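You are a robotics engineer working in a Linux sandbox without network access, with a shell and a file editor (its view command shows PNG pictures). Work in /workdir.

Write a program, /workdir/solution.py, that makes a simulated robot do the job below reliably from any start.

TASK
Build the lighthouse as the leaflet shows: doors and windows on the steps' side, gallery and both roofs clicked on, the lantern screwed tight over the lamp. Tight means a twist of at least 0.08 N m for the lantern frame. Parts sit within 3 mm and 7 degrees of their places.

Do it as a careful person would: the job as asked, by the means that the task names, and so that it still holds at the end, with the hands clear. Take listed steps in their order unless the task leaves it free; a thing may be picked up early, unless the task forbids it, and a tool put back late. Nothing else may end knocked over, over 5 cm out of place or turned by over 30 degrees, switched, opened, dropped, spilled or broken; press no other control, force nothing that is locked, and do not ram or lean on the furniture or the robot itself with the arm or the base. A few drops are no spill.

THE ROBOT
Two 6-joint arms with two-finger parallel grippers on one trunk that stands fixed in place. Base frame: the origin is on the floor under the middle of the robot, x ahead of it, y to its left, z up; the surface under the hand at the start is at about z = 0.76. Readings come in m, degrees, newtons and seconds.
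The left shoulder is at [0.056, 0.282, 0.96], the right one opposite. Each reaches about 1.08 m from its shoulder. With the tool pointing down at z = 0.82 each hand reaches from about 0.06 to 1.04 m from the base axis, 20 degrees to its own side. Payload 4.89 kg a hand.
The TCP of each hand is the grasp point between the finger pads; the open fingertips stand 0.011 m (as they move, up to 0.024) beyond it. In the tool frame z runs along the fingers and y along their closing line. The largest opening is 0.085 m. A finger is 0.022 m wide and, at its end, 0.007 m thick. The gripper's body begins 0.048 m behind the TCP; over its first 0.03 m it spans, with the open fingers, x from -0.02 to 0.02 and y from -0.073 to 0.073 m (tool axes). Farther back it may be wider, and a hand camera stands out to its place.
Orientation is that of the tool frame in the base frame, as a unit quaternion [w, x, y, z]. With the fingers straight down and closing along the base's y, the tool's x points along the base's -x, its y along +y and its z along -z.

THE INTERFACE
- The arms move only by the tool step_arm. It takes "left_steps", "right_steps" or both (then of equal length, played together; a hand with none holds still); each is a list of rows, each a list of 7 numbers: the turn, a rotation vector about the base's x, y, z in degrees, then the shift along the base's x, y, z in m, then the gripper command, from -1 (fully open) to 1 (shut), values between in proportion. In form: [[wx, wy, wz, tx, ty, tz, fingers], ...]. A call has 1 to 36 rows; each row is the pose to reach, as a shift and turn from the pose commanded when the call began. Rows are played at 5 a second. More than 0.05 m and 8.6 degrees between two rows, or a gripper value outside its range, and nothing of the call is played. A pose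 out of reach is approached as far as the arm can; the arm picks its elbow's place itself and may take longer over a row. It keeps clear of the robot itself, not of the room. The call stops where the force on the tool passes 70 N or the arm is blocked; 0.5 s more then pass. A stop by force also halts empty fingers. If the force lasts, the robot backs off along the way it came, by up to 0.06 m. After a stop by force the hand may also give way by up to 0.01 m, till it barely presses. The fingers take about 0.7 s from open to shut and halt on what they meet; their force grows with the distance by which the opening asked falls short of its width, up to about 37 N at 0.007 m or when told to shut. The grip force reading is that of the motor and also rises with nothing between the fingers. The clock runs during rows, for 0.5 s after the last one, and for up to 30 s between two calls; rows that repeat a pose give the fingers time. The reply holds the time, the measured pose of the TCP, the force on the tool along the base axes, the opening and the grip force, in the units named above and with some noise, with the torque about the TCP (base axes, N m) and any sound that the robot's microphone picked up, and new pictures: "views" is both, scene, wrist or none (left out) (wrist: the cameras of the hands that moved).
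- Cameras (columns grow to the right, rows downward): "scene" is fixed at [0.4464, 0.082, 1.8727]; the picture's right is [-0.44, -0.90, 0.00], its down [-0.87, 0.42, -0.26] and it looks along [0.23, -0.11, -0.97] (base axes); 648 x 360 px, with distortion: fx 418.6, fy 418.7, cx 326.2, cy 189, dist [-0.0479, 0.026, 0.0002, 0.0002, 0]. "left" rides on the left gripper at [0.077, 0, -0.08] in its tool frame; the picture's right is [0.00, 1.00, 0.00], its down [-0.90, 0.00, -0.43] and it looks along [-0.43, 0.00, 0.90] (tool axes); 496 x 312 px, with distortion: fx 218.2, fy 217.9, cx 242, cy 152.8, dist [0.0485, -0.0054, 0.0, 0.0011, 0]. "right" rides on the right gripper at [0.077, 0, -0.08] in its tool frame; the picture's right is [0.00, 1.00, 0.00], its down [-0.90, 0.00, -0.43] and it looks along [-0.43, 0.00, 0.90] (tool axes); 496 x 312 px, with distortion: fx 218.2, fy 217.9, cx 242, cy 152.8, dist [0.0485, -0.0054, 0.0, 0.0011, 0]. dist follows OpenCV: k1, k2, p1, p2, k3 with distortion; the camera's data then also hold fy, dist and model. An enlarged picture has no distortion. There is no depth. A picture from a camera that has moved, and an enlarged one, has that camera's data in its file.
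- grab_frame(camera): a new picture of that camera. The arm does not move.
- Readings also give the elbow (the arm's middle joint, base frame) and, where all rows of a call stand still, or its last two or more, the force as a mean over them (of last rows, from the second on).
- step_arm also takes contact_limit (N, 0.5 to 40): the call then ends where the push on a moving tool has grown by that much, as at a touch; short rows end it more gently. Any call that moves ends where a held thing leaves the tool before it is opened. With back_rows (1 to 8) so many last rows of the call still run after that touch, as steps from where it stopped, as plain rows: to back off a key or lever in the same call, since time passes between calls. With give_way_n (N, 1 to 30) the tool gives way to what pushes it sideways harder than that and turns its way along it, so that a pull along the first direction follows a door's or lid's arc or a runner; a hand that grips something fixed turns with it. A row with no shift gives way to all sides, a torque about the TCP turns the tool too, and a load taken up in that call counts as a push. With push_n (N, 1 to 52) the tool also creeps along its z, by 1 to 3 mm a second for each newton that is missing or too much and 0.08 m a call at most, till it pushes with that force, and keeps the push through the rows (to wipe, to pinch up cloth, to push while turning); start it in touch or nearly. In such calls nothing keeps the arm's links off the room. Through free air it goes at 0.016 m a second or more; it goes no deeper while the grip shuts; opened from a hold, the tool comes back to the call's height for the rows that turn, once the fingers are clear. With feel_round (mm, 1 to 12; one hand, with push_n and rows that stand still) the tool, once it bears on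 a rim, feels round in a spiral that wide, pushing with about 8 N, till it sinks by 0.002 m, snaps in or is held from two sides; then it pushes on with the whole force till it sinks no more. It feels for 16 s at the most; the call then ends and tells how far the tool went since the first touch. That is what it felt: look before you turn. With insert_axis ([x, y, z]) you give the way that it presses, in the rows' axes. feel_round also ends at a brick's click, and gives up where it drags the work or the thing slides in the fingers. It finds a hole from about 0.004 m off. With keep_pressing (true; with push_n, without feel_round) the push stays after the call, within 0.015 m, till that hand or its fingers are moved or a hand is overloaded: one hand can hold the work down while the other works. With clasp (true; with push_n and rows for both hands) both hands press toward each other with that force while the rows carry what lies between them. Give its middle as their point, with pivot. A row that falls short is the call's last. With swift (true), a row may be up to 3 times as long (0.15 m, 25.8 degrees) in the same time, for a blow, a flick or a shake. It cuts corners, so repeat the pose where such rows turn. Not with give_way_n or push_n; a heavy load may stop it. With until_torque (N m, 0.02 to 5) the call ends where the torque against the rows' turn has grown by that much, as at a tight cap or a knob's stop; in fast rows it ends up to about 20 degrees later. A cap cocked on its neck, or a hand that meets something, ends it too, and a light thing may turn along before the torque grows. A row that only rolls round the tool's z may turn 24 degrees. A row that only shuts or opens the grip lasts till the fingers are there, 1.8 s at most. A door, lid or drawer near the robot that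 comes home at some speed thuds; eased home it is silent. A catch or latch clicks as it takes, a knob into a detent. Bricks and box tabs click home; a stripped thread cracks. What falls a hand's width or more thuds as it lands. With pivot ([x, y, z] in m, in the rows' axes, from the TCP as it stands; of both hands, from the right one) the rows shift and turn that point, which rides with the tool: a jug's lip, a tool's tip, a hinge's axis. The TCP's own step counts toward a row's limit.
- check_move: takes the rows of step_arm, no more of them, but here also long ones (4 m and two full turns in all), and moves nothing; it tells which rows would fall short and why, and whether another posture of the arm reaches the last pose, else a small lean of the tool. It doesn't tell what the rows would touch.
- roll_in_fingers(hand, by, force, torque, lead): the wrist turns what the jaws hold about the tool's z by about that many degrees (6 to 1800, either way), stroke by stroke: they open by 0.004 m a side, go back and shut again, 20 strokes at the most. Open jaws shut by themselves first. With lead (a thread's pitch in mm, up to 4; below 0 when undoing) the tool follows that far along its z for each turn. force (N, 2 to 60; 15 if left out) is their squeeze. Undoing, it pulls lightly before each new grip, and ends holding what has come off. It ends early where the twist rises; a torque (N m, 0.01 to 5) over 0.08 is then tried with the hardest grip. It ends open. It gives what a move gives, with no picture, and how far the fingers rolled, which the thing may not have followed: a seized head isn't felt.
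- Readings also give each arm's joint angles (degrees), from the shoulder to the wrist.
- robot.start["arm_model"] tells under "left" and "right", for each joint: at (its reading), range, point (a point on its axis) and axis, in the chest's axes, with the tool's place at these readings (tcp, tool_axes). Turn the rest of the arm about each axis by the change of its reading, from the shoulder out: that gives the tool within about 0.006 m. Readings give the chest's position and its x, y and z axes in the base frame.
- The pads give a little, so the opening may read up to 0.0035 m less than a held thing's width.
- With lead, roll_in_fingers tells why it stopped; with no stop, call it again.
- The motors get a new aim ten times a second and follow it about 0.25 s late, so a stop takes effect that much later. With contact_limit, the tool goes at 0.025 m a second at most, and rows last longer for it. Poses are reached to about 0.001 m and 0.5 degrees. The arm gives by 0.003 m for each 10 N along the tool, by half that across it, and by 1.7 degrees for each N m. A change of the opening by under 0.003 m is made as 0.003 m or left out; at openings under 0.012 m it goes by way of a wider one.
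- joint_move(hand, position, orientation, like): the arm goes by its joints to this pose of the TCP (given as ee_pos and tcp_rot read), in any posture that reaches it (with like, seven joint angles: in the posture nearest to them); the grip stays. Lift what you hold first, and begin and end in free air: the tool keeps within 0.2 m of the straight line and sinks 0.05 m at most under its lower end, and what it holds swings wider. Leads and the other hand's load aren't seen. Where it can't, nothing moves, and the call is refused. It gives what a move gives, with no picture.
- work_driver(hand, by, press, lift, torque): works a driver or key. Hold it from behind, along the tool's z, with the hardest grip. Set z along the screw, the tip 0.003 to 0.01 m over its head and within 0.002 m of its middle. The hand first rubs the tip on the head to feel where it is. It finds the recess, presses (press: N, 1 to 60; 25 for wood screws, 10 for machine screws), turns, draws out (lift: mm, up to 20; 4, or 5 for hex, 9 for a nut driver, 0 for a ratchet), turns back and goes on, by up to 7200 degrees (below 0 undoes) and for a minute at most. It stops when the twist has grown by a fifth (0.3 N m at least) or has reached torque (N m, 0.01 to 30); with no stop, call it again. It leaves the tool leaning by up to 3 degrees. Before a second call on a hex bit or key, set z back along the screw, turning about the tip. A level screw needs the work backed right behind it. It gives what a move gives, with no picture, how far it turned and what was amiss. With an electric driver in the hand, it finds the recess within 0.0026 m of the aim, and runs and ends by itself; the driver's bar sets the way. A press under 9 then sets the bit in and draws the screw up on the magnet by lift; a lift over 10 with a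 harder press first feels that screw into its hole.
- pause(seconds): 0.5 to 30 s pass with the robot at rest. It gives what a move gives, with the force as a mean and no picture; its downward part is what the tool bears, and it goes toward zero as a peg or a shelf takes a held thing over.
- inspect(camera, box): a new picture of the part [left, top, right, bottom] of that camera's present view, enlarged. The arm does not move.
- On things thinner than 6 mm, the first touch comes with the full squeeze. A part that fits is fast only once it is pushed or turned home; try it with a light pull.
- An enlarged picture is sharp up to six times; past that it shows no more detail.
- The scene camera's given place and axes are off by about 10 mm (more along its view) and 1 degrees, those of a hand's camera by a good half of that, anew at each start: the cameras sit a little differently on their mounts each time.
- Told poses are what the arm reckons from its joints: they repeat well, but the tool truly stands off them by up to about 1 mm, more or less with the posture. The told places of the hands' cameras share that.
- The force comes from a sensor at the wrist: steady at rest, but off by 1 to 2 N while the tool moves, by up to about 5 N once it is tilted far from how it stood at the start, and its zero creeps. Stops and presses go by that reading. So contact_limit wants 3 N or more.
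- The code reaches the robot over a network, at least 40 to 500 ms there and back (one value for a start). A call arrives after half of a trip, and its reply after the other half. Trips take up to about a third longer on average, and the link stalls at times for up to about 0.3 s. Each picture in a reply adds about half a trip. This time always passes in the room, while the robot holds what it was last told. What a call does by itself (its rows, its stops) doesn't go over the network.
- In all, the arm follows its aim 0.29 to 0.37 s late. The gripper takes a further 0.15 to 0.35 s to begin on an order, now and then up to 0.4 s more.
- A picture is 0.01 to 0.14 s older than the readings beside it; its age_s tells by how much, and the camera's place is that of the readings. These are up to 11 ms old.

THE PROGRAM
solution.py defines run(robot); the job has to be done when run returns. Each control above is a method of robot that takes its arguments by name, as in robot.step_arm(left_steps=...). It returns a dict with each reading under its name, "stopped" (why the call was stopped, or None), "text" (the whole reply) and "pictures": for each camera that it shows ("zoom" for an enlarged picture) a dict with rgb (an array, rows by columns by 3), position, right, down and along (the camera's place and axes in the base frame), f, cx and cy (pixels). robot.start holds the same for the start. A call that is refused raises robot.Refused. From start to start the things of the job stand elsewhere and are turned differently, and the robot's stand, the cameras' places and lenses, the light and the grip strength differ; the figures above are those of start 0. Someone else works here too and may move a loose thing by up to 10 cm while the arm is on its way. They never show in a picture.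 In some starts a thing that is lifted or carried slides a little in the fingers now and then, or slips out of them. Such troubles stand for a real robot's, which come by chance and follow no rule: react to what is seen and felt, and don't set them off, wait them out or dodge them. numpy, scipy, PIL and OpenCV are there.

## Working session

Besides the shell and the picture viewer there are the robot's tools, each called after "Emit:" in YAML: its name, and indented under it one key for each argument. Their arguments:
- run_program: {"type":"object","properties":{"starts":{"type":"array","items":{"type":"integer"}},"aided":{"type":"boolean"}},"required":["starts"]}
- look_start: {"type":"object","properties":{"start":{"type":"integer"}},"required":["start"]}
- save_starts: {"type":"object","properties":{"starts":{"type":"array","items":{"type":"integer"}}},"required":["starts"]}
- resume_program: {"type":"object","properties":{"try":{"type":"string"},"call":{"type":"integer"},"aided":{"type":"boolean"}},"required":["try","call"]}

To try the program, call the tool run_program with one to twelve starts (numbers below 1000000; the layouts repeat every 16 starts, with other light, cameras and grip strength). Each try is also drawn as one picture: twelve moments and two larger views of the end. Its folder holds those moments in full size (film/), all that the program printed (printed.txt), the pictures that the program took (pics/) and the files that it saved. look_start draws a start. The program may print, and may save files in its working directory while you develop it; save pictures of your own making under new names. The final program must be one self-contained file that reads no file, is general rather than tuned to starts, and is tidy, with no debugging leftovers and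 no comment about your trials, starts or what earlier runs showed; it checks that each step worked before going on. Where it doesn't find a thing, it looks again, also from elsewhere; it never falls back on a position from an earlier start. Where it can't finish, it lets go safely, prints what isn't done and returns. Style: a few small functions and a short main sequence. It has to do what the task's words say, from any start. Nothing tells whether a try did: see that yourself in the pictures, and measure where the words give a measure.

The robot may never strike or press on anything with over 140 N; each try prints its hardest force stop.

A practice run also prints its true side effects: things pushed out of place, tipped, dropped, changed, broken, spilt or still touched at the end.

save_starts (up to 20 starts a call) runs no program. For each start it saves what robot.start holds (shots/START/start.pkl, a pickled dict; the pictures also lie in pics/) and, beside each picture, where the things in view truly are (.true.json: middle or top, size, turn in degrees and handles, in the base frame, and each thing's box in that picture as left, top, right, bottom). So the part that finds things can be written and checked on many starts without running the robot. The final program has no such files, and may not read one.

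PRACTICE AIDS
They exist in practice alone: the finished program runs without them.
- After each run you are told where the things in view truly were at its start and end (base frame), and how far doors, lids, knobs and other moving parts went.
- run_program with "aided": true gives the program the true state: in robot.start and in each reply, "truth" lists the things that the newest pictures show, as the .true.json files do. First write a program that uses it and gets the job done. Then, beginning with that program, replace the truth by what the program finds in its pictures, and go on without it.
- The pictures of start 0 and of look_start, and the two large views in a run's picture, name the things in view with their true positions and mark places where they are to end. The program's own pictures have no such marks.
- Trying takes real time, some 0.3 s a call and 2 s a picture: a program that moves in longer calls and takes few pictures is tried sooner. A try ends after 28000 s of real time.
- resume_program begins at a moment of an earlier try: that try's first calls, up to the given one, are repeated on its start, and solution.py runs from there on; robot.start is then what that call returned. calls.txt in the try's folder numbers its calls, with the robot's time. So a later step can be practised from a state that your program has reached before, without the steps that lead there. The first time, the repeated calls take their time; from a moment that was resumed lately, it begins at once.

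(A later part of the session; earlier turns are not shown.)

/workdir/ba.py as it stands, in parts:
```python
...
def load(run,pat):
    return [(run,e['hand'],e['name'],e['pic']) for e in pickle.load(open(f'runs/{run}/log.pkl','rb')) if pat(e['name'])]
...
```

```bash
cd /workdir; cat src/a_geom.py src/b_shape.py src/c_see.py
```

```text
import cv2
import numpy as np
from scipy import ndimage
from scipy.spatial.transform import Rotation

MM = 0.001
X, Y, Z = np.eye(3)


# ---------------------------------------------------------------- poses (4 x 4 matrices)

def pose(position=(0, 0, 0), axes=np.eye(3)):
    T = np.eye(4)
    T[:3, :3], T[:3, 3] = axes, position
    return T


def turn(axis, degrees):
    return pose(axes=Rotation.from_rotvec(np.radians(degrees) * np.asarray(axis)).as_matrix())


def apply(T, points):
    return points @ T[:3, :3].T + T[:3, 3]


def unit(v):
    return v / (np.linalg.norm(v, axis=-1, keepdims=True) + 1e-12)


def nudge(T, step, about):
    """T shifted by step[:3] and turned by the rotation vector step[3:] about a point."""
    R = Rotation.from_rotvec(step[3:]).as_matrix()
    return pose(about + step[:3] - R @ about, R) @ T


def angle(u, v):
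    return np.degrees(np.arccos(np.clip(unit(u) @ unit(v), -1, 1)))


inv = np.linalg.inv
DOWN = turn(Y, 180)


# ---------------------------------------------------------------- shapes

PAINTS = "wnrkyspc"  # white, navy, red, black, yellow, stone, pale wood, cloth
SQUARE = np.array([[1, -1], [1, 1], [-1, 1], [-1, -1]])


def polygon(sides, phase=0.0):
    a = (np.arange(sides) + phase) * 2 * np.pi / sides
    return np.c_[np.cos(a), np.sin(a)]


def loft(outline, profile, paints, at=(0, 0, 0), twist=0):
    """A solid in mm: the outline scaled to each (rx, [ry,] z) of the profile, one paint a band."""
    rings = np.array([apply(turn(Z, twist * p[-1]), np.c_[outline * p[:-1], np.full(len(outline), p[-1])])
                      for p in profile])
    bands = [np.resize([PAINTS.index(c) for c in band], len(outline)) for band in paints]
    return (rings + at) * MM, np.resize(bands, (len(profile) - 1, len(outline)))


def post(outline, size, height, paint, at, chamfer=0):
    size = np.broadcast_to(size, 2)
    profile = [(0, 0), (*size, 0), (*size, height - chamfer), (*(size - chamfer), height), (0, height)]
    return loft(outline, profile if chamfer else profile[:3] + profile[4:], paint, at)


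class Shape:
    """The faces of some solids, with points spread over their faces and along their edges."""

    def __init__(self, solids):
        quads, paints, pairs, ends = [], [], [], []
        for rings, paint in solids:
            beside = np.roll(rings, -1, axis=1)
            face = sum(map(len, quads)) + np.arange(paint.size).reshape(paint.shape)
            quads.append(np.stack([rings[:-1], beside[:-1], beside[1:], rings[1:]], 2).reshape(-1, 4, 3))
            paints.append(paint.ravel())
            pairs += [np.stack([face, np.roll(face, 1, axis)], -1).reshape(-1, 2) for axis in (0, 1)]
            ends += [quads[-1][:, [0, 1]], quads[-1][:, [3, 0]]]
        quads, self.paint, pairs, self.ends = map(np.concatenate, (quads, paints, pairs, ends))
        area = np.cross(quads[:, 2] - quads[:, 0], quads[:, 3] - quads[:, 1]) / 2
        self.normal, area = unit(area), np.linalg.norm(area, axis=1)
        triangles = np.concatenate([quads[:, :3], quads[:, [0, 2, 3]]])
        self.triangles = triangles[np.linalg.norm(np.cross(*np.diff(triangles, axis=1).swapaxes(0, 1)), axis=1) > 1e-10]
        self.corners = np.unique(quads.reshape(-1, 3).round(5), axis=0)
        self.middle = (self.corners.min(0) + self.corners.max(0)) / 2
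        self.radius = np.linalg.norm(self.corners - self.middle, axis=1).max()
        self.spread_along_edges(pairs)
        self.spread_over_faces(quads, area)

    def spread_along_edges(self, pairs):
        along = self.ends[:, 1] - self.ends[:, 0]
        length = np.cumsum(np.linalg.norm(along, axis=1))
        place = np.arange(0.3 * MM, length[-1], self.radius / 28)
        self.edge = np.searchsorted(length, place)
        along, self.sides = along[self.edge], pairs[self.edge]
        self.share = 1 - (length[self.edge] - place) / np.linalg.norm(along, axis=1)
        self.edge_points = self.ends[self.edge, 0] + self.share[:, None] * along
        self.tangent = unit(along)
        normals, paints = self.normal[self.sides], self.paint[self.sides]
        self.crisp = ((normals[:, 0] * normals[:, 1]).sum(1) < 0.85) | (paints[:, 0] != paints[:, 1])

    def spread_over_faces(self, quads, area, count=2000):
        rng = np.random.default_rng(0)
        self.face = rng.permutation(np.searchsorted(np.cumsum(area), (np.arange(count) + 0.5) / count * area.sum()))
        q = quads[self.face]
        low, high = (np.linalg.norm(q[:, i] - q[:, j], axis=1, keepdims=True) for i, j in ((0, 1), (3, 2)))
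        u, v = rng.random((2, count, 1))
        v = v * (low + high) / (low + np.sqrt(low ** 2 + v * (high ** 2 - low ** 2)))
        self.skin = (1 - v) * ((1 - u) * q[:, 0] + u * q[:, 1]) + v * ((1 - u) * q[:, 3] + u * q[:, 2])
        self.area = area.sum()


def hidden(points, triangles):
    """Which points lie behind a triangle, seen from the origin."""
    facing = triangles[np.linalg.det(triangles) < -1e-13]
    weights = (inv(facing.swapaxes(1, 2)).astype(np.float32) @ points.T.astype(np.float32))
    behind = weights.sum(1) > 1 + 0.8 * MM / np.linalg.norm(points, axis=1)
    return ((weights.min(1) > 0) & behind).any(0)


# ---------------------------------------------------------------- pictures

COLOURS = [("w", 200, 195, 185), ("w", 150, 140, 125), ("w", 250, 250, 245), ("n", 28, 30, 85), ("n", 45, 60, 90), ("r", 190, 35, 30), ("r", 170, 55, 40),
           ("r", 110, 20, 18), ("k", 35, 32, 30), ("k", 65, 58, 52), ("y", 205, 150, 20), ("y", 240, 220, 120), ("s", 135, 128, 115),
           ("p", 215, 180, 122), ("p", 150, 115, 72), ("c", 22, 80, 150), ("c", 10, 42, 85)]


def colour_features(rgb):
    log = np.log(np.asarray(rgb, np.float32) + 12)
    return np.stack([(log[..., 0] - log[..., 1]) / 0.08, (log[..., 2] - log[..., 1]) / 0.10, log.mean(-1) / 0.3], -1)


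def paint_shares(rgb):
    """For each paint, how likely each pixel is to show it."""
    features = colour_features(rgb)
    shares = np.zeros((len(PAINTS), *rgb.shape[:2]), np.float32)
    for paint, *colour in COLOURS:
        shares[PAINTS.index(paint)] += (1 + ((features - colour_features(colour)) ** 2).sum(-1) / 4) ** -3
    return shares / shares.sum(0)


class Shot:
    """A picture without distortion. mount, shared by a camera's shots, corrects its told place."""

    def __init__(self, picture, mount, screens=np.zeros((0, 3, 3))):
        rgb = picture["rgb"]
        self.f, self.centre = picture["f"], np.array([picture["cx"], picture["cy"]])
        if "dist" in picture:
            K = np.array([[self.f, 0, self.centre[0]], [0, picture["fy"], self.centre[1]], [0, 0, 1]])
            rgb = cv2.undistort(rgb, K, np.array(picture["dist"]), None, np.where(K == picture["fy"], self.f, K))
        self.rgb, self.mount, self.screens = rgb, mount, screens
        axes = np.column_stack([picture[k] for k in ("right", "down", "along")])
        self.told = pose(picture["position"], Rotation.from_matrix(axes).as_matrix())
        self.smooth = cv2.GaussianBlur(rgb.astype(np.float32), (0, 0), 0.8)
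        self.shares = paint_shares(self.smooth)

    @property
    def camera(self):
        return self.told @ self.mount

    def pixels(self, points):
        """Where points, given in the camera's frame, appear."""
        return points[..., :2] / np.maximum(points[..., 2:], 0.01) * self.f + self.centre

    def inside(self, pixels, margin=0):
        return ((pixels >= margin) & (pixels <= np.array(self.rgb.shape[1::-1]) - 1 - margin)).all(-1)

    def sees(self, points, shape, T):
        """Which points (camera frame) of a shape at T (camera frame) are in plain view."""
        triangles = np.concatenate([apply(T, shape.triangles), apply(inv(self.camera), self.screens)])
        return self.inside(self.pixels(points), 3) & ~hidden(points, triangles)

    def share(self, paint, pixels):
        u, v = (np.clip(pixels[..., i] + 0.5, 0, self.rgb.shape[1 - i] - 1).astype(int) for i in (0, 1))
        return self.shares[paint, v, u]


# ---------------------------------------------------------------- fitting a shape to pictures

def visible_edges(shot, shape, T):
    """Edge points in view: index, place and direction across in the picture, paints before and after."""
    T = inv(shot.camera) @ T
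    points = apply(T, shape.edge_points)
    front = np.einsum("nsk,nk->ns", shape.normal[shape.sides] @ T[:3, :3].T, unit(points)) < 0
    index = np.flatnonzero((front[:, 0] != front[:, 1]) | (front[:, 0] & shape.crisp))
    index = index[shot.sees(points[index], shape, T)]
    pixels = shot.pixels(points[index])
    along = unit(shot.pixels(points[index] + 0.1 * MM * shape.tangent[index] @ T[:3, :3].T) - pixels)
    paints = np.where(front[index], shape.paint[shape.sides[index]], -1)
    return index, pixels, along[:, ::-1] * (-1, 1), paints


def match_edges(shot, shape, T, reach):
    """Looks across each visible edge, as far as reach (m), for the edge in the picture."""
    index, pixels, across, paints = visible_edges(shot, shape, T)
    if not len(index):
        return index, pixels, across, np.zeros(0)
    span = max(reach * shot.f / np.linalg.norm(apply(T, shape.middle) - shot.camera[:3, 3]), 2)
    steps = np.arange(-int(span) - 2, int(span) + 3)
    line = pixels[:, None] + steps[:, None] * across[:, None]
    colour = np.sqrt(sum(cv2.remap(shot.smooth, (line + side * across[:, None, ::-1] * (-1, 1)).astype(np.float32), None,
                                   cv2.INTER_LINEAR, borderMode=cv2.BORDER_REPLICATE) for side in (-1.5, 0, 1.5)) / 3 + 10)
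    slope = np.linalg.norm(colour[:, 2:] - colour[:, :-2], axis=2)
    before, here, after = slope[:, :-2], slope[:, 1:-1], slope[:, 2:]
    score = (here >= before) * (here > after) * here ** 2 / (here ** 2 + 0.35 ** 2)
    for side, shift in ((0, -2.5), (1, 2.5)):
        share = shot.share(paints[:, side, None], line[:, 2:-2] + shift * across[:, None])
        score *= np.where(paints[:, side, None] < 0, 1, 0.3 + 0.7 * np.minimum(2.5 * share, 1))
    rows, best = np.arange(len(index)), (score * np.exp(-(steps[2:-2] / span) ** 2) * here ** 0.25).argmax(1)
    before, here, after = before[rows, best], here[rows, best], after[rows, best]
    offset = steps[2:-2][best] + np.clip((after - before) / (4 * here - 2 * before - 2 * after + 1e-6), -0.5, 0.5)
    return index, pixels + offset[:, None] * across, across, score[rows, best]


def edge_errors(shot, shape, T, match):
    """How far matched edges lie off (m) and how that changes with the shape's and the camera's pose."""
    index, found, across, _ = match
    world = apply(T, shape.edge_points[index])
    points = apply(inv(shot.camera), world)
    error = ((shot.pixels(points) - found) * across).sum(1) * points[:, 2] / shot.f
    push = np.c_[across, -(across * points[:, :2]).sum(1) / points[:, 2]]
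    push_world = push @ shot.camera[:3, :3].T
    return error, np.c_[push_world, np.cross(world - apply(T, shape.middle), push_world), -push, -np.cross(points, push)]
```

```bash
cd /workdir; cat dims.py dev.py ba.py lib0.py tile.py
```

```text
# parametric models for dimension fitting (dev only)
exec(open('src/a_geom.py').read()); exec(open('src/b_shape.py').read())
ROUND=polygon(36)
def opening(x,y,z,w,h,frame,b=1.3,t=1.0):
    return [post(SQUARE,(w,1.5),h,frame,(x,y+1.5,z)), post(SQUARE,(w-b,.5),h-2*b,'n',(x,y+.3,z+b))]
def sock(s,paint,x=0): return post(SQUARE,s,.2,paint,(x,0,-.05))
def drum(p,rnd):
    H=p['H']; zs=np.linspace(0,H,9)
    prof=[(0,0)]+[(p['r0']+(p['r1']-p['r0'])*z/H,z) for z in zs]+[(0,H)]
    out=apply(turn(Z,p['ph']),np.c_[ROUND,np.zeros(36)])[:,:2]
    return [loft(out,prof,['w']+['n'*9+'w'*9]*8+['w'],twist=p['tw']),
      post(ROUND if rnd else SQUARE,p['ps'],p['pH'],'p',(0,0,H),p['pc']), sock(p['so'],'w')]+opening(0,-p['wy'],p['wz'],p['ww'],p['wh'],'r',p['wb'])
def plinth(p):
    O=polygon(8,.5)/np.cos(np.pi/8); r=p['r']
    return [loft(O,[(0,0),(r,0),(r,p['h1']),(r,p['H']),(0,p['H'])],'rrww'),post(SQUARE,p['ps'],p['pH'],'p',(0,0,p['H']),p['pc']),sock(p['so'],'r')]+opening(0,-p['wy'],p['wz'],p['ww'],p['wh'],'w',p['wb'])
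def cottage(p):
    return [post(SQUARE,(p['a'],p['b']),p['H'],'w',(0,0,0)),post(SQUARE,p['ps'],p['pH'],'p',(0,0,p['H']),p['pc']),sock(p['so'],'w',p['sx']),sock(p['so'],'w',-p['sx'])]+opening(p['dx'],-p['wy'],p['dz'],p['dw'],p['dh'],'w',p['wb'])+opening(p['wx'],-p['wy'],p['wz'],p['ww'],p['wh'],'r',p['wb'])
def roof(p):
    a,b=p['a'],p['b']
    return [loft(SQUARE,[(0,0),(a,b,0),(a,b,p['h1']),(a,0.01,p['H'])],'r')]
def ring(r0,r1,z0,z1,paint): return loft(ROUND,[(r0,z0),(r1,z0),(r1,z1),(r0,z1),(r0,z0)],paint)
def gallery(p):
    R=p['R']
    return [loft(ROUND,[(0,8),(p['so'],8),(p['so'],0),(p['r0'],0),(R,p['h1']),(R,p['h2']),(p['ci'],p['h2']),(p['ci'],p['h2']-5),(0,p['h2']-5)],'wwwwkkkk'),
       ring(p['ci'],p['co'],p['h2'],p['ch'],'y'), ring(p['rr']-p['rt'],p['rr']+p['rt'],p['rz']-p['rt'],p['rz']+p['rt'],'k')]
def lamp(p):
    r,H,c=p['r'],p['H'],p['c']
    return [loft(polygon(24),[(0,0),(r-c,0),(r,c),(r,H-c),(r-c,H),(p['f0'],H),(p['f1'],p['z1']),(p['f2'],p['z2']),(0.5,p['top']),(0,p['top'])],'y')]
def frame(p):
    return [ring(p['bi'],p['bo'],0,p['bh'],'r'),ring(p['ti'],p['to'],p['tz'],p['H'],'r')]+[post(polygon(8),p['br'],p['tz']-p['bh'],'r',(*(p['bR']*c),p['bh'])) for c in polygon(6)]
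def cap(p):
    R=p['R']
    return [loft(ROUND,[(0,p['d']),(p['ri'],p['d']),(p['ri'],0),(R,0),(R,p['h1']),(p['r2'],p['h2']),(p['r3'],p['h3']),(p['r4'],p['h4']),(0.5,p['H']),(0,p['H'])],'k')]
def rock(p):
    c=polygon(48); out=np.sign(c)*np.abs(c)**p['e']; H=p['H']
    return [loft(out,[(0,0),(p['a0'],p['b0'],0),(p['a'],p['b'],p['h0']),(p['a1'],p['b1'],p['h1']),(p['a2'],p['b2'],H),(0,H)],'s'),
      post(SQUARE,p['ps'],p['pH'],'p',(p['tx'],p['ty'],H),p['pc']),
      post(polygon(16),p['rr'],p['rH'],'p',(p['cx']-p['sx'],p['cy'],H),p['rc']),post(polygon(16),p['rr'],p['rH'],'p',(p['cx']+p['sx'],p['cy'],H),p['rc']),
      post(SQUARE,(p['sw'],p['sl']),p['sh'],'w',(p['stx'],p['sty'],0)), post(SQUARE,(p['sw'],p['sl2']),p['sh2'],'w',(p['stx'],p['sty2'],0))]
D=dict(H=52,ps=8,pH=12,pc=2.5,so=8.5,wz=20,ww=6,wh=16,wb=1.3,tw=2.0,ph=0)
M={'wide_tower_drum':(lambda p:drum(p,0),dict(D,r0=26.5,r1=23,wy=26.3)),
'middle_tower_drum':(lambda p:drum(p,0),dict(D,r0=23,r1=20,wy=23)),
'narrow_tower_drum':(lambda p:drum(p,1),dict(D,r0=20,r1=17,wy=20,ps=7,pH=10,pc=2)),
'brick_plinth':(plinth,dict(r=28,h1=26,H=30,ps=8,pH=12,pc=2.5,so=8.5,wy=29,wz=1,ww=7,wh=22,wb=1.5)),
'cottage':(cottage,dict(a=28,b=20,H=30,ps=6,pH=8,pc=2,so=4.5,sx=13,wy=21,dx=-12,dz=1,dw=6,dh=20,wb=1.3,wx=11,wz=11,ww=7,wh=13)),
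'cottage_roof':(roof,dict(a=31,b=24,h1=7,H=25)),
'gallery':(gallery,dict(R=27.5,so=7.5,r0=17,h1=10,h2=18,ci=8.5,co=11.5,ch=24,rr=26.5,rt=.7,rz=25.5)),
'little_lamp':(lamp,dict(r=8,H=24,c=1,f0=3,f1=5,z1=28,f2=4.5,z2=31,top=37)),
'lantern_frame':(frame,dict(bi=12,bo=15.5,bh=7,ti=11.5,to=15.5,tz=32,H=36,br=1.1,bR=14)),
'pointed_lantern_roof':(cap,dict(R=20.5,d=7,ri=17,h1=9,r2=5,h2=23,r3=2.5,h3=26.5,r4=4.5,h4=30,H=36)),
'rock':(rock,dict(a0=99,b0=61,h0=5,e=.8,H=24,a=100,b=64,a1=99,b1=63,h1=18,a2=94,b2=58,ps=8,pH=12,pc=2.5,tx=-40,ty=0,rr=4,rH=10,rc=1.5,cx=45,cy=0,sx=13,sw=11,sl=14,sh=24.5,stx=-40,sty=-47,sl2=5,sh2=12,sty2=-63)),
}
import pickle,sys,json
exec(open('dims.py').read()); exec(open('src/c_see.py').read())
from PIL import Image
np.set_printoptions(precision=2,suppress=True,linewidth=200)
def draw(shot,items,reach=1*MM,scale=1):
    im=cv2.resize(shot.rgb,None,fx=scale,fy=scale,interpolation=cv2.INTER_CUBIC)
    for shape,T in items:
        idx,pix,ac,pa=visible_edges(shot,shape,T)
        for p in pix: 
            q=tuple(np.round((p+.5)*scale-.5).astype(int)); cv2.circle(im,q,0 if scale==1 else 1,(0,255,0),-1)
    return im
def montage(ims,out,cols=3):
    h=max(i.shape[0] for i in ims);w=max(i.shape[1] for i in ims)
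    W=np.zeros((h*((len(ims)+cols-1)//cols),w*cols,3),np.uint8)
    for k,i in enumerate(ims): W[(k//cols)*h:(k//cols)*h+i.shape[0],(k%cols)*w:(k%cols)*w+i.shape[1]]=i
    Image.fromarray(W).save(out)
TR={t['name'].replace(' ','_').replace('lighthouse_rock','rock'):t for t in json.load(open('shots/0/pics/000_scene.true.json'))['things']}
def truepose(n): t=TR[n]; return pose([*t['centre'][:2],t['foot_top_z'][0]])@turn(Z,t['yaw'])
exec(open('dev.py').read())
import os
def load(run,pat):
    return [(run,e['hand'],e['name'],e['pic']) for e in pickle.load(open(f'runs/{run}/log.pkl','rb')) if pat(e['name'])]
def single(shot,S,T,reaches):
    for reach in reaches:
        m=match_edges(shot,S,T,reach*MM)
        for it in range(3):
            e,J=edge_errors(shot,S,T,m); J=J[:,:6]; w=m[3]/(1+(e/(reach*MM*.4))**2)
            H=J.T@(J*w[:,None])+np.diag([.05]*3+[.05*S.radius**2]*3)
            T=nudge(T,-np.linalg.solve(H,J.T@(w*e)),apply(T,S.middle))
    return T
def fitdims(name,shots,Ts,free,reaches=(2,1.5,1,1,.7,.7,.5,.5),tie=None,prior=0.3):
    """each shot has its own pose (tied softly), shared dims"""
    f,p=M[name]; p0=dict(p)
    for reach in reaches:
        S=Shape(f(p)); dP=[]
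        for k in free:
            h=0.01; S2=Shape(f(dict(p,**{k:p[k]+h}))); d=(S2.ends-S.ends)[S.edge]/h
            dP.append(d[:,0]+S.share[:,None]*(d[:,1]-d[:,0]))
        dP=np.array(dP); n=len(free); N=len(shots)
        H=np.zeros((n+6*N,)*2); g=np.zeros(n+6*N); rms=[]
        for i,(s,T) in enumerate(zip(shots,Ts)):
            m=match_edges(s,S,T,reach*MM); e,J=edge_errors(s,S,T,m); w=m[3]/(1+(e/(reach*MM*.35))**2)
            Jp=np.einsum('pnk,nk->np',dP[:,m[0]]@T[:3,:3].T,J[:,:3])
            A=np.c_[Jp,J[:,:6]]; ix=np.r_[0:n,n+6*i:n+6*i+6]
            H[np.ix_(ix,ix)]+=A.T@(A*w[:,None]); g[ix]+=A.T@(w*e)
            jx=ix[n:]; W=np.array([.1]*3+[.1*S.radius**2]*3)
            H[jx,jx]+=W
            if tie is not None and tie[i] is not None:
                W=np.array([2]*3+[2*(0.4*MM/np.radians(.2))**2]*3)
                d=np.r_[apply(T,S.middle)-apply(tie[i],S.middle),Rotation.from_matrix(T[:3,:3]@tie[i][:3,:3].T).as_rotvec()]
                H[jx,jx]+=W; g[jx]+=W*d
            rms.append((np.median(np.abs(e))/MM,(m[3]*np.exp(-(e/.4/MM)**2)).mean()))
        sc=np.array([{'e':30,'tw':15,'ph':.3}.get(k,1) for k in free])*MM
        H[range(n),range(n)]+=prior*sc**2*3
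        d=-np.linalg.solve(H,g)
        for k,x in zip(free,d): p[k]+=x
        for i in range(N): Ts[i]=nudge(Ts[i],d[n+6*i:n+6*i+6],apply(Ts[i],S.middle))
    print(name,{k:round(float(v),2) for k,v in p.items()}); print(np.array(rms).T)
    return Shape(f(p))
def calib(shots,S,Ts,T):
    ms=[match_edges(s,S,t,.7*MM) for s,t in zip(shots,Ts)]; mount=shots[0].mount
    for it in range(12):
        H=np.zeros((12,12));g=np.zeros(12); r=[]
        for s,m in zip(shots,ms):
            e,J=edge_errors(s,S,T,m); w=m[3]/(1+(e/(max(8-it*1.5,.5)*MM))**2); H+=J.T@(J*w[:,None]); g+=J.T@(w*e); r.append(np.median(abs(e))/MM)
        d=-np.linalg.solve(H+1e-9*np.eye(12),g); T=nudge(T,d[:6],apply(T,S.middle)); mount[:]=mount@nudge(np.eye(4),d[6:],np.zeros(3))
    print('mount',mount[:3,3]/MM,Rotation.from_matrix(mount[:3,:3]).as_rotvec(degrees=True),'rock',T[:3,3]/MM,Rotation.from_matrix(T[:3,:3]).as_euler('xyz',degrees=True),np.array(r))
    return T
if os.path.exists('dims.pkl'):
    for k,p in pickle.load(open('dims.pkl','rb')).items(): M[k][1].update(p)
def save(): pickle.dump({k:v[1] for k,v in M.items()},open('dims.pkl','wb'))
def joint(name,data,mounts,free,reaches,freemount=False,T0=None,prior=0.3,upright=True,pre=None):
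    """one pose per (run,hand), small per-view shift"""
    f,p=M[name]; shots=[Shot(d[3],mounts[d[:2]],*(d[4:])) for d in data]
    keys=sorted({d[:2] for d in data}); S=Shape(f(p))
    TT={k:(T0 if T0 is not None else truepose(name)).copy() for k in keys}
    off=np.zeros((len(data),3))
    for step,reach in enumerate(reaches):
        S=Shape(f(p)); dP=[]; fr=free if reach<=2 else []
        for k in fr:
            h=0.01; S2=Shape(f(dict(p,**{k:p[k]+h}))); d=(S2.ends-S.ends)[S.edge]/h
            dP.append(d[:,0]+S.share[:,None]*(d[:,1]-d[:,0]))
        dP=np.array(dP).reshape(len(fr),len(S.edge),3); n=len(fr); N=len(shots); K=len(keys)
        H=np.zeros((n+12*K+3*N,)*2); g=np.zeros(len(H)); rms=[]; Ts=[]
        for i,(s,d) in enumerate(zip(shots,data)):
            T=pose(off[i])@TT[d[:2]]; k=keys.index(d[:2]); Ts.append(T)
            m=match_edges(s,S,T,reach*MM); e,J=edge_errors(s,S,T,m); w=m[3]/(1+(e/(reach*MM*.35))**2)
            Jp=np.einsum('pnk,nk->np',dP[:,m[0]]@T[:3,:3].T,J[:,:3])
            A=np.c_[Jp,J,J[:,:3]]; ix=np.r_[0:n,n+12*k:n+12*k+12,n+12*K+3*i:n+12*K+3*i+3]
            H[np.ix_(ix,ix)]+=A.T@(A*w[:,None]); g[ix]+=A.T@(w*e)
            jx=ix[-3:]; H[jx,jx]+=20; g[jx]+=20*off[i]
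            rms.append((np.median(np.abs(e))/MM,(m[3]*np.exp(-(e/.4/MM)**2)).mean()))
        for k,key in enumerate(keys):
            jx=np.arange(n+12*k,n+12*k+12); H[jx,jx]+=np.r_[[.05]*3,[.05*S.radius**2]*3,[1e-6 if freemount else 1e9]*6]
            if upright:
                r=np.cross(Z,TT[key][:3,2]); H[jx[3:5],jx[3:5]]+=1e3; g[jx[3:5]]+=1e3*r[:2]
        sc=np.array([{'e':30,'tw':15,'ph':.3}.get(k,1) for k in fr])*MM
        H[range(n),range(n)]+=prior*sc**2*3
        d=-np.linalg.solve(H,g)
        for k,x in zip(fr,d): p[k]+=x
        for k,key in enumerate(keys):
            x=d[n+12*k:n+12*k+12]; TT[key]=nudge(TT[key],x[:6],apply(TT[key],S.middle)); mounts[key][:]=mounts[key]@nudge(np.eye(4),x[6:],np.zeros(3))
        off+=d[n+12*K:].reshape(-1,3)
    print(name,{k:round(float(v),2) for k,v in p.items()}); print('  med',np.array(rms).mean(0),'off',off.std(0)/MM)
    for k in keys: print('  ',k,TT[k][:3,3]/MM,Rotation.from_matrix(TT[k][:3,:3]).as_euler('xyz',degrees=True),*((mounts[k][:3,3]/MM,Rotation.from_matrix(mounts[k][:3,:3]).as_rotvec(degrees=True)) if freemount else ()))
    return Shape(f(p)),shots,Ts
import numpy as np, pickle
from scipy.spatial.transform import Rotation as Rot
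from PIL import Image

def mat(q): return Rot.from_quat([q[1],q[2],q[3],q[0]]).as_matrix()
DOWN=np.diag([-1.,1,-1])
def Rz(a): return Rot.from_euler('z',a,degrees=True).as_matrix()
def Ry(a): return Rot.from_euler('y',a,degrees=True).as_matrix()
def Rx(a): return Rot.from_euler('x',a,degrees=True).as_matrix()
CAMP=np.array([0.077,0,-0.08]); CAMA=np.array([-0.43,0,0.903])
class B:
    def __init__(s,robot): s.robot=robot; s.r=robot.start; s.log=[]
    def move(s,h,p,R,g=-1,**kw):
        r=s.r; p0=np.array(r[h+'_ee_pos']); R0=mat(r[h+'_tcp_rot'])
        w=Rot.from_matrix(R@R0.T).as_rotvec(degrees=True); d=np.array(p)-p0
        n=int(max(np.linalg.norm(w)/8,np.linalg.norm(d)/0.045))+1
        rows=[list(w*(i+1)/n)+list(d*(i+1)/n)+[g] for i in range(n)]
        rows+= [rows[-1]]*2
        s.r=s.robot.step_arm(**{h+'_steps':rows},**kw)
        print(h,np.round(p,4),s.r[h+'_ee_pos'],s.r[h+'_joint angles'],s.r['stopped'],s.r[h+'_force'],s.r[h+'_gripper_width'])
    def cam(s,h):
        p=np.array(s.r[h+'_ee_pos']); R=mat(s.r[h+'_tcp_rot'])
        return dict(position=p+R@CAMP,right=R[:,1],down=R@[-0.903,0,-0.43],along=R@CAMA,f=218.2,cx=242,cy=152.8)
    def zoom(s,h,X,size,name,p=None):
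        p=p or s.cam(h)
        d=np.array(X)-p['position']; z=d@p['along']
        u,v=p['cx']+p['f']*(d@p['right'])/z, p['cy']+p['f']*(d@p['down'])/z
        w=p['f']*size/z
        r=s.robot.inspect(camera=h,box=[max(0,int(u-w*1.59)),max(0,int(v-w)),min(496,int(u+w*1.59)),min(312,int(v+w))])
        q=r['pictures']['zoom']; s.keep(h,q,name,r)
    def keep(s,h,q,name,r):
        Image.fromarray(q['rgb']).save(name+'.png')
        s.log.append(dict(name=name,hand=h,pic=q,p=s.r[h+'_ee_pos'],q=s.r[h+'_tcp_rot'],truth=r.get('truth')))
        pickle.dump(s.log,open('log.pkl','wb'))
    def look(s,h,X,R,dist,size,name,off=-15):
        a=R@Ry(off)@CAMA
        s.move(h,np.array(X)-a*dist-R@CAMP,R)
        s.zoom(h,X,size,name)
import sys
from PIL import Image, ImageDraw
def tile(out,files,cols=3,rot=0,scale=1,label=True):
    ims=[Image.open(f).convert('RGB') for f in files]
    if rot: ims=[i.rotate(rot,expand=True) for i in ims]
    if scale!=1: ims=[i.resize((int(i.width*scale),int(i.height*scale)),Image.LANCZOS) for i in ims]
    w=max(i.width for i in ims);h=max(i.height for i in ims)
    W=Image.new('RGB',(w*cols,h*((len(ims)+cols-1)//cols)))
    for k,i in enumerate(ims):
        if label: ImageDraw.Draw(i).text((2,2),files[k].split('/')[-1],fill=(255,0,255))
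        W.paste(i,((k%cols)*w,(k//cols)*h))
    W.save(out)
if __name__=='__main__':
    tile(sys.argv[1],sys.argv[5:],int(sys.argv[2]),int(sys.argv[3]),float(sys.argv[4]))
```

```bash
cd /workdir; cat solution.py; cat t2.py t3.py; python3 - <<'E'
import pickle
for k,v in pickle.load(open('dims.pkl','rb')).items(): print(k,{a:round(float(b),2) for a,b in v.items()})
s=pickle.load(open('shots/0/start.pkl','rb')); print(s.keys()); print(s['arm_model']); print(s['text'][:3000])
E
```

```text
import numpy as np, pickle
from scipy.spatial.transform import Rotation as Rot
from PIL import Image

def mat(q): return Rot.from_quat([q[1],q[2],q[3],q[0]]).as_matrix()
DOWN=np.diag([-1.,1,-1])
def Rz(a): return Rot.from_euler('z',a,degrees=True).as_matrix()
def Ry(a): return Rot.from_euler('y',a,degrees=True).as_matrix()
def Rx(a): return Rot.from_euler('x',a,degrees=True).as_matrix()
CAMP=np.array([0.077,0,-0.08]); CAMA=np.array([-0.43,0,0.903])
class B:
    def __init__(s,robot): s.robot=robot; s.r=robot.start; s.log=[]
    def move(s,h,p,R,g=-1,**kw):
        r=s.r; p0=np.array(r[h+'_ee_pos']); R0=mat(r[h+'_tcp_rot'])
        w=Rot.from_matrix(R@R0.T).as_rotvec(degrees=True); d=np.array(p)-p0
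        n=int(max(np.linalg.norm(w)/8,np.linalg.norm(d)/0.045))+1
        rows=[list(w*(i+1)/n)+list(d*(i+1)/n)+[g] for i in range(n)]
        rows+= [rows[-1]]*2
        s.r=s.robot.step_arm(**{h+'_steps':rows},**kw)
        print(h,np.round(p,4),s.r[h+'_ee_pos'],s.r[h+'_joint angles'],s.r['stopped'],s.r[h+'_force'],s.r[h+'_gripper_width'])
    def cam(s,h):
        p=np.array(s.r[h+'_ee_pos']); R=mat(s.r[h+'_tcp_rot'])
        return dict(position=p+R@CAMP,right=R[:,1],down=R@[-0.903,0,-0.43],along=R@CAMA,f=218.2,cx=242,cy=152.8)
    def zoom(s,h,X,size,name,p=None):
        p=p or s.cam(h)
        d=np.array(X)-p['position']; z=d@p['along']
        u,v=p['cx']+p['f']*(d@p['right'])/z, p['cy']+p['f']*(d@p['down'])/z
        w=p['f']*size/z
        r=s.robot.inspect(camera=h,box=[max(0,int(u-w*1.59)),max(0,int(v-w)),min(496,int(u+w*1.59)),min(312,int(v+w))])
        q=r['pictures']['zoom']; s.keep(h,q,name,r)
    def keep(s,h,q,name,r):
        Image.fromarray(q['rgb']).save(name+'.png')
        s.log.append(dict(name=name,hand=h,pic=q,p=s.r[h+'_ee_pos'],q=s.r[h+'_tcp_rot'],truth=r.get('truth')))
        pickle.dump(s.log,open('log.pkl','wb'))
    def look(s,h,X,R,dist,size,name,off=-15):
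        a=R@Ry(off)@CAMA
        s.move(h,np.array(X)-a*dist-R@CAMP,R)
        s.zoom(h,X,size,name)
def run(robot):
    b=B(robot)
    T={t['name']:t for t in robot.start['truth']}
    def hover(h,X,az,height,size,name,tilt=0):
        R=Rz(az)@Ry(-tilt)@DOWN
        b.move(h,np.array(X)-R[:,2]*height,R)
        b.zoom(h,X,size,name)
    b.move('left',[0.6,0.2,1.03],Rx(-85)@DOWN)
    b.move('right',[0.6,-0.1,1.0],DOWN)
    X=np.array(T['lighthouse rock']['centre'])
    for i,(az,g) in enumerate([(0,-1),(90,-1),(90,0),(90,1)]):
        b.move('right',[0.58,-0.0,0.98],Rz(az)@DOWN,g)
        if i<2: b.zoom('left',[0.58,-0.0,1.04],0.11,f'grip{i}')
        b.zoom('left',[0.58,-0.0,1.0],0.05,f'tips{i}')
    b.move('right',[0.6,-0.1,1.0],DOWN)
    b.move('left',[0.6,0.12,1.03],Rx(-85)@DOWN)
    def show(h,o,n,z,az):
        X=np.array(T[n]['centre']); X[2]=z; R=Rz(az)@DOWN; k=n.replace(' ','_'); sg=1 if h=='right' else -1
        b.move(h,X+[0,0,0.1],R); b.move(h,X,R,-0.7 if 'lamp' not in n else 0); b.move(h,X,R,1);b.move(h,X,R,1); b.move(h,X+[0,0,0.1],R,1)
        b.zoom(h,X+[0,0,0.1],0.04,k+'_own')
        P=np.array([0.6,-0.0*sg,1.03])
        b.move(h,P-[0,0.1*sg,0],DOWN,1)
        b.move(h,P,Rx(85*sg)@DOWN,1); b.zoom(o,P+[0,0.01*sg,0],0.04,k+'_under')
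        b.move(h,P-[0,0.05*sg,0],Rx(30*sg)@Rz(90)@DOWN,1); b.zoom(o,P-[0,0.045*sg,0.01],0.04,k+'_side')
        b.move(h,P-[0,0.1*sg,0],DOWN,1)
        b.move(h,X+[0,0,0.1],R,1); b.move(h,X+[0,0,0.0005],R,1); b.move(h,X,R,-0.7 if 'lamp' not in n else 0); b.move(h,X+[0,0,0.1],R,-0.7 if 'lamp' not in n else 0)
    show('right','left','gallery',0.796,0)
    show('right','left','pointed lantern roof',0.791,0)
    show('right','left','cottage roof',0.791,67)
    show('right','left','cottage',0.80,-55)
    show('right','left','lantern frame',0.80,0)
    show('right','left','little lamp',0.80,0)
    b.move('right',[0.6,-0.2,1.03],DOWN)
    b.move('left',[0.6,0.3,1.03],DOWN)
    b.move('right',[0.6,-0.12,1.03],Rx(85)@DOWN)
    show('left','right','brick plinth',0.80,25)
    show('left','right','wide tower drum',0.815,-31)
    show('left','right','narrow tower drum',0.815,0)
exec(open('ba.py').read())
mounts=pickle.load(open('mounts.pkl','rb'))
def getdata(name):
    pat=lambda n:n in (name+'0',name+'1') or n[:-2].endswith('t_'+name)
    data=load('005_start0',pat)+load('005_start16',pat)+load('003_start0',pat)
    data=[('005_start0',)+d[1:] if d[0]=='003_start0' else d for d in data]
    return data
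if __name__=='__main__':
  ims=[]
  for name in sys.argv[1:]:
    data=getdata(name); f,p=M[name]
    if 'drum' in name and not p.get('init'):
        best=[]
        S=Shape(f(p)); shots=[Shot(d[3],mounts[d[:2]]) for d in data]; T=truepose(name)
        for tw in np.arange(-4,4.1,.5):
          for ph in range(0,180,15):
            S=Shape(f(dict(p,tw=tw,ph=ph))); sc=0
            for s in shots:
                Tc=inv(s.camera)@T; P=apply(Tc,S.skin); w=np.maximum(-(S.normal[S.face]@Tc[:3,:3].T*unit(P)).sum(1),0)
                sc+=(w*s.share(S.paint[S.face],s.pixels(P))*(S.paint[S.face]==1)).sum()
            best.append((sc,tw,ph))
        print(sorted(best)[-3:]); _,p['tw'],p['ph']=max(best); p['init']=1
    free=[k for k in p if k not in ('init','so','sx','d','ri')]
    S,shots,Ts=joint(name,data,mounts,free,(4,3,2,2,2,1.5,1.5,1,1,1,.7,.7,.7,.5,.5))
    ims+=[draw(shots[i],[(S,Ts[i])]) for i in (1,2,-1)]
  montage(ims,'v/a.png',3); save()
exec(open('t2.py').read().split("if __name__")[0])
name='cottage'; f,p=M[name]; p.update(wb=1.5,wx=11,ww=7,wz=10.5,wh=14,dw=6.5,dh=21)
pat=lambda n:n in('right_lantern_frame_1','right_lantern_frame_2','right_cottage_2','right_cottage_roof_1','right_little_lamp_1')
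data=getdata(name)+load('005_start0',pat)+load('005_start16',pat)
data=[d for d in data if 'roof' not in d[2] and 'lamp' not in d[2]]
S,shots,Ts=joint(name,data,mounts,['dx','dz','dw','dh','wx','wz','ww','wh','wy','H'],(4,3,2,2,2,1.5,1.5,1,1,1,.7,.7,.7,.5,.5))
ims=[draw(shots[i],[(S,Ts[i])],scale=2)[300:,500:] for i in (-5,-6)]
save()
def tip(w): return np.sqrt(57.15**2-(w/2-5.3)**2)-32.6
def handsolids(w):
    t=tip(w); out=[]
    for s in (1,-1):
        out+=[post(SQUARE,(11,3.7),37.5,'s',(0,s*(w/2+3.7),t-37.5)),post(SQUARE,(7.5,3.5),33,'k',(0,s*(w/2+11),t-37.5))]
        out+=[post(SQUARE,(19,12),20,'k',(0,s*(w/2+15),t-57))]
    out+=[post(SQUARE,(20,73),30,'k',(0,0,-78)),post(ROUND,38,70,'k',(0,0,-142)),post(SQUARE,(17,20),36,'k',(85,0,-105))]
    return out
L={e['name']:e for e in pickle.load(open('runs/006_start0/log.pkl','rb'))}
for n,az,w in (('grip0',0,85),('grip1',90,85),('tips2',90,42.5),('tips3',90,0)):
    s=Shot(L[n]['pic'],mounts['005_start0','left']); T=pose([.58,0,.98])@turn(Z,az)@DOWN
    ims.append(draw(s,[(Shape([x]),T) for x in handsolids(w)],scale=1.5))
montage(ims,'v/a.png',2)
wide_tower_drum {'H': 51.9, 'ps': 8.04, 'pH': 12.01, 'pc': 2.03, 'so': 8.5, 'wz': 17.07, 'ww': 6.13, 'wh': 17.46, 'wb': 1.5, 'tw': 2.75, 'ph': 91.47, 'r0': 26.63, 'r1': 23.38, 'wy': 25.88, 'init': 1.0}
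middle_tower_drum {'H': 52.06, 'ps': 8.05, 'pH': 11.97, 'pc': 2.05, 'so': 8.5, 'wz': 19.58, 'ww': 5.93, 'wh': 15.14, 'wb': 0.81, 'tw': 2.78, 'ph': 54.4, 'r0': 23.34, 'r1': 20.03, 'wy': 22.76, 'init': 1.0}
narrow_tower_drum {'H': 52.07, 'ps': 7.0, 'pH': 10.0, 'pc': 2.03, 'so': 8.5, 'wz': 17.34, 'ww': 6.22, 'wh': 17.22, 'wb': 1.71, 'tw': 2.76, 'ph': 18.5, 'r0': 20.07, 'r1': 16.77, 'wy': 19.69, 'init': 1.0}
brick_plinth {'r': 28.31, 'h1': 24.84, 'H': 30.06, 'ps': 8.06, 'pH': 11.99, 'pc': 2.04, 'so': 8.5, 'wy': 29.46, 'wz': 1.42, 'ww': 6.97, 'wh': 21.26, 'wb': 1.5}
cottage {'a': 28.03, 'b': 20.04, 'H': 29.48, 'ps': 6.02, 'pH': 8.11, 'pc': 1.99, 'so': 4.5, 'sx': 13.0, 'wy': 21.33, 'dx': -12.05, 'dz': 0.11, 'dw': 6.77, 'dh': 20.73, 'wb': 1.5, 'wx': 9.56, 'wz': 10.76, 'ww': 4.83, 'wh': 14.03}
cottage_roof {'a': 31.05, 'b': 23.94, 'h1': 7.87, 'H': 24.77}
gallery {'R': 27.5, 'so': 7.5, 'r0': 17.04, 'h1': 10.94, 'h2': 19.87, 'ci': 8.58, 'co': 11.17, 'ch': 25.98, 'rr': 26.19, 'rt': 0.5, 'rz': 28.68}
little_lamp {'r': 7.95, 'H': 23.94, 'c': 0.78, 'f0': 2.95, 'f1': 5.38, 'z1': 28.12, 'f2': 4.59, 'z2': 31.85, 'top': 37.42}
lantern_frame {'bi': 12.13, 'bo': 16.52, 'bh': 7.83, 'ti': 12.12, 'to': 16.58, 'tz': 31.11, 'H': 35.86, 'br': 1.1, 'bR': 15.27}
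pointed_lantern_roof {'R': 20.43, 'd': 7.0, 'ri': 17.0, 'h1': 9.87, 'r2': 4.19, 'h2': 23.47, 'r3': 2.17, 'h3': 26.91, 'r4': 4.23, 'h4': 30.66, 'H': 37.69}
rock {'a0': 99.45, 'b0': 59.73, 'h0': 6.11, 'e': 0.77, 'H': 24.0, 'a': 100.45, 'b': 62.87, 'a1': 97.97, 'b1': 61.36, 'h1': 16.52, 'a2': 90.25, 'b2': 56.2, 'ps': 8.07, 'pH': 12.16, 'pc': 2.04, 'tx': -40.01, 'ty': -0.02, 'rr': 4.06, 'rH': 11.14, 'rc': 1.58, 'cx': 45.13, 'cy': 0.02, 'sx': 13.02, 'sw': 11.06, 'sl': 12.66, 'sh': 24.62, 'stx': -40.19, 'sty': -46.55, 'sl2': 4.24, 'sh2': 11.75, 'sty2': -61.95}
dict_keys(['stopped', 'text', 't', 'left_ee_pos', 'left_tcp_rot', 'left_force', 'left_moment', 'left_gripper_width', 'left_grip_force', 'left_joint angles', 'left_elbow', 'right_ee_pos', 'right_tcp_rot', 'right_force', 'right_moment', 'right_gripper_width', 'right_grip_force', 'right_joint angles', 'right_elbow', 'chest position', 'chest axes', 'pictures', 'arm_model'])
{'left': {'at': [1.44, 4.95, 0.0, 97.65, 102.63, 89.99, 1.48], 'range': [[-170.0, 170.0], [-95.0, 112.0], [0.0, 0.0], [2.0, 164.0], [-66.0, 273.0], [-170.0, 170.0], [-175.0, 175.0]], 'point': [[0.06, 0.42, 0.0], [0.0565, 0.282, 0.0], [0.0565, 0.282, 0.0], [0.0965, 0.4121, 0.4234], [0.4789, 0.4025, 0.3379], [0.4757, 0.2755, 0.3379], [0.5758, 0.273, 0.238]], 'axis': [[0.0, 0.0, -1.0], [0.0252, 0.9997, 0.0], [0.0, 0.0, 0.0], [0.0252, 0.9997, 0.0], [-0.0252, -0.9997, 0.0], [0.9997, -0.0252, 0.0005], [-0.0005, 0.0002, 1.0]], 'slides': [False, False, False, False, False, False, False], 'tcp': [0.5758, 0.2729, 0.0959], 'tool_axes': [[-1.0, -0.0007, -0.0005], [-0.0007, 1.0, -0.0002], [0.0005, -0.0002, -1.0]]}, 'right': {'at': [-2.24, 11.53, 0.0, 90.71, 102.23, 90.0, -2.27], 'range': [[-170.0, 170.0], [-95.0, 112.0], [0.0, 0.0], [2.0, 164.0], [-66.0, 273.0], [-170.0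, 170.0], [-175.0, 175.0]], 'point': [[0.06, -0.42, 0.0], [0.0654, -0.2821, 0.0], [0.0654, -0.2821, 0.0], [0.1452, -0.4163, 0.4164], [0.5279, -0.4313, 0.3333], [0.5329, -0.3044, 0.3333], [0.6328, -0.3083, 0.2333]], 'axis': [[0.0, 0.0, 1.0], [0.0391, 0.9992, 0.0], [0.0, 0.0, 0.0], [0.0391, 0.9992, 0.0], [-0.0391, -0.9992, 0.0], [-0.9992, 0.0391, 0.0002], [-0.0002, 0.0001, -1.0]], 'slides': [False, False, False, False, False, False, False], 'tcp': [0.6328, -0.3083, 0.0913], 'tool_axes': [[-1.0, -0.0006, 0.0002], [-0.0006, 1.0, 0.0001], [-0.0002, 0.0001, -1.0]]}}
t: 0.0
left_ee_pos: [0.5758, 0.2728, 1.0559]
left_tcp_rot: [0.0, 0.0, 1.0, 0.0]
left_force: [0.0, 0.0, 0.0]
left_moment: [0.0, 0.0, 0.0]
left_gripper_width: 0.085
left_grip_force: 0.0
left_joint angles: [1.4, 4.9, 0.0, 97.6, 102.6, 90.0, 1.5]
left_elbow: [0.0971, 0.4119, 1.3829]
right_ee_pos: [0.6326, -0.3084, 1.0513]
right_tcp_rot: [0.0, 0.0, 1.0, 0.0]
right_force: [0.0, 0.0, 0.0]
right_moment: [0.0, 0.0, 0.0]
right_gripper_width: 0.085
right_grip_force: 0.0
right_joint angles: [-2.2, 11.5, 0.0, 90.7, 102.2, 90.0, -2.3]
right_elbow: [0.145, -0.416, 1.3761]
chest position: [0.0001, -0.0, 0.96]
chest axes: [[1.0, -0.0002, 0.0], [0.0002, 1.0, 0.0], [0.0, 0.0, 1.0]]
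```

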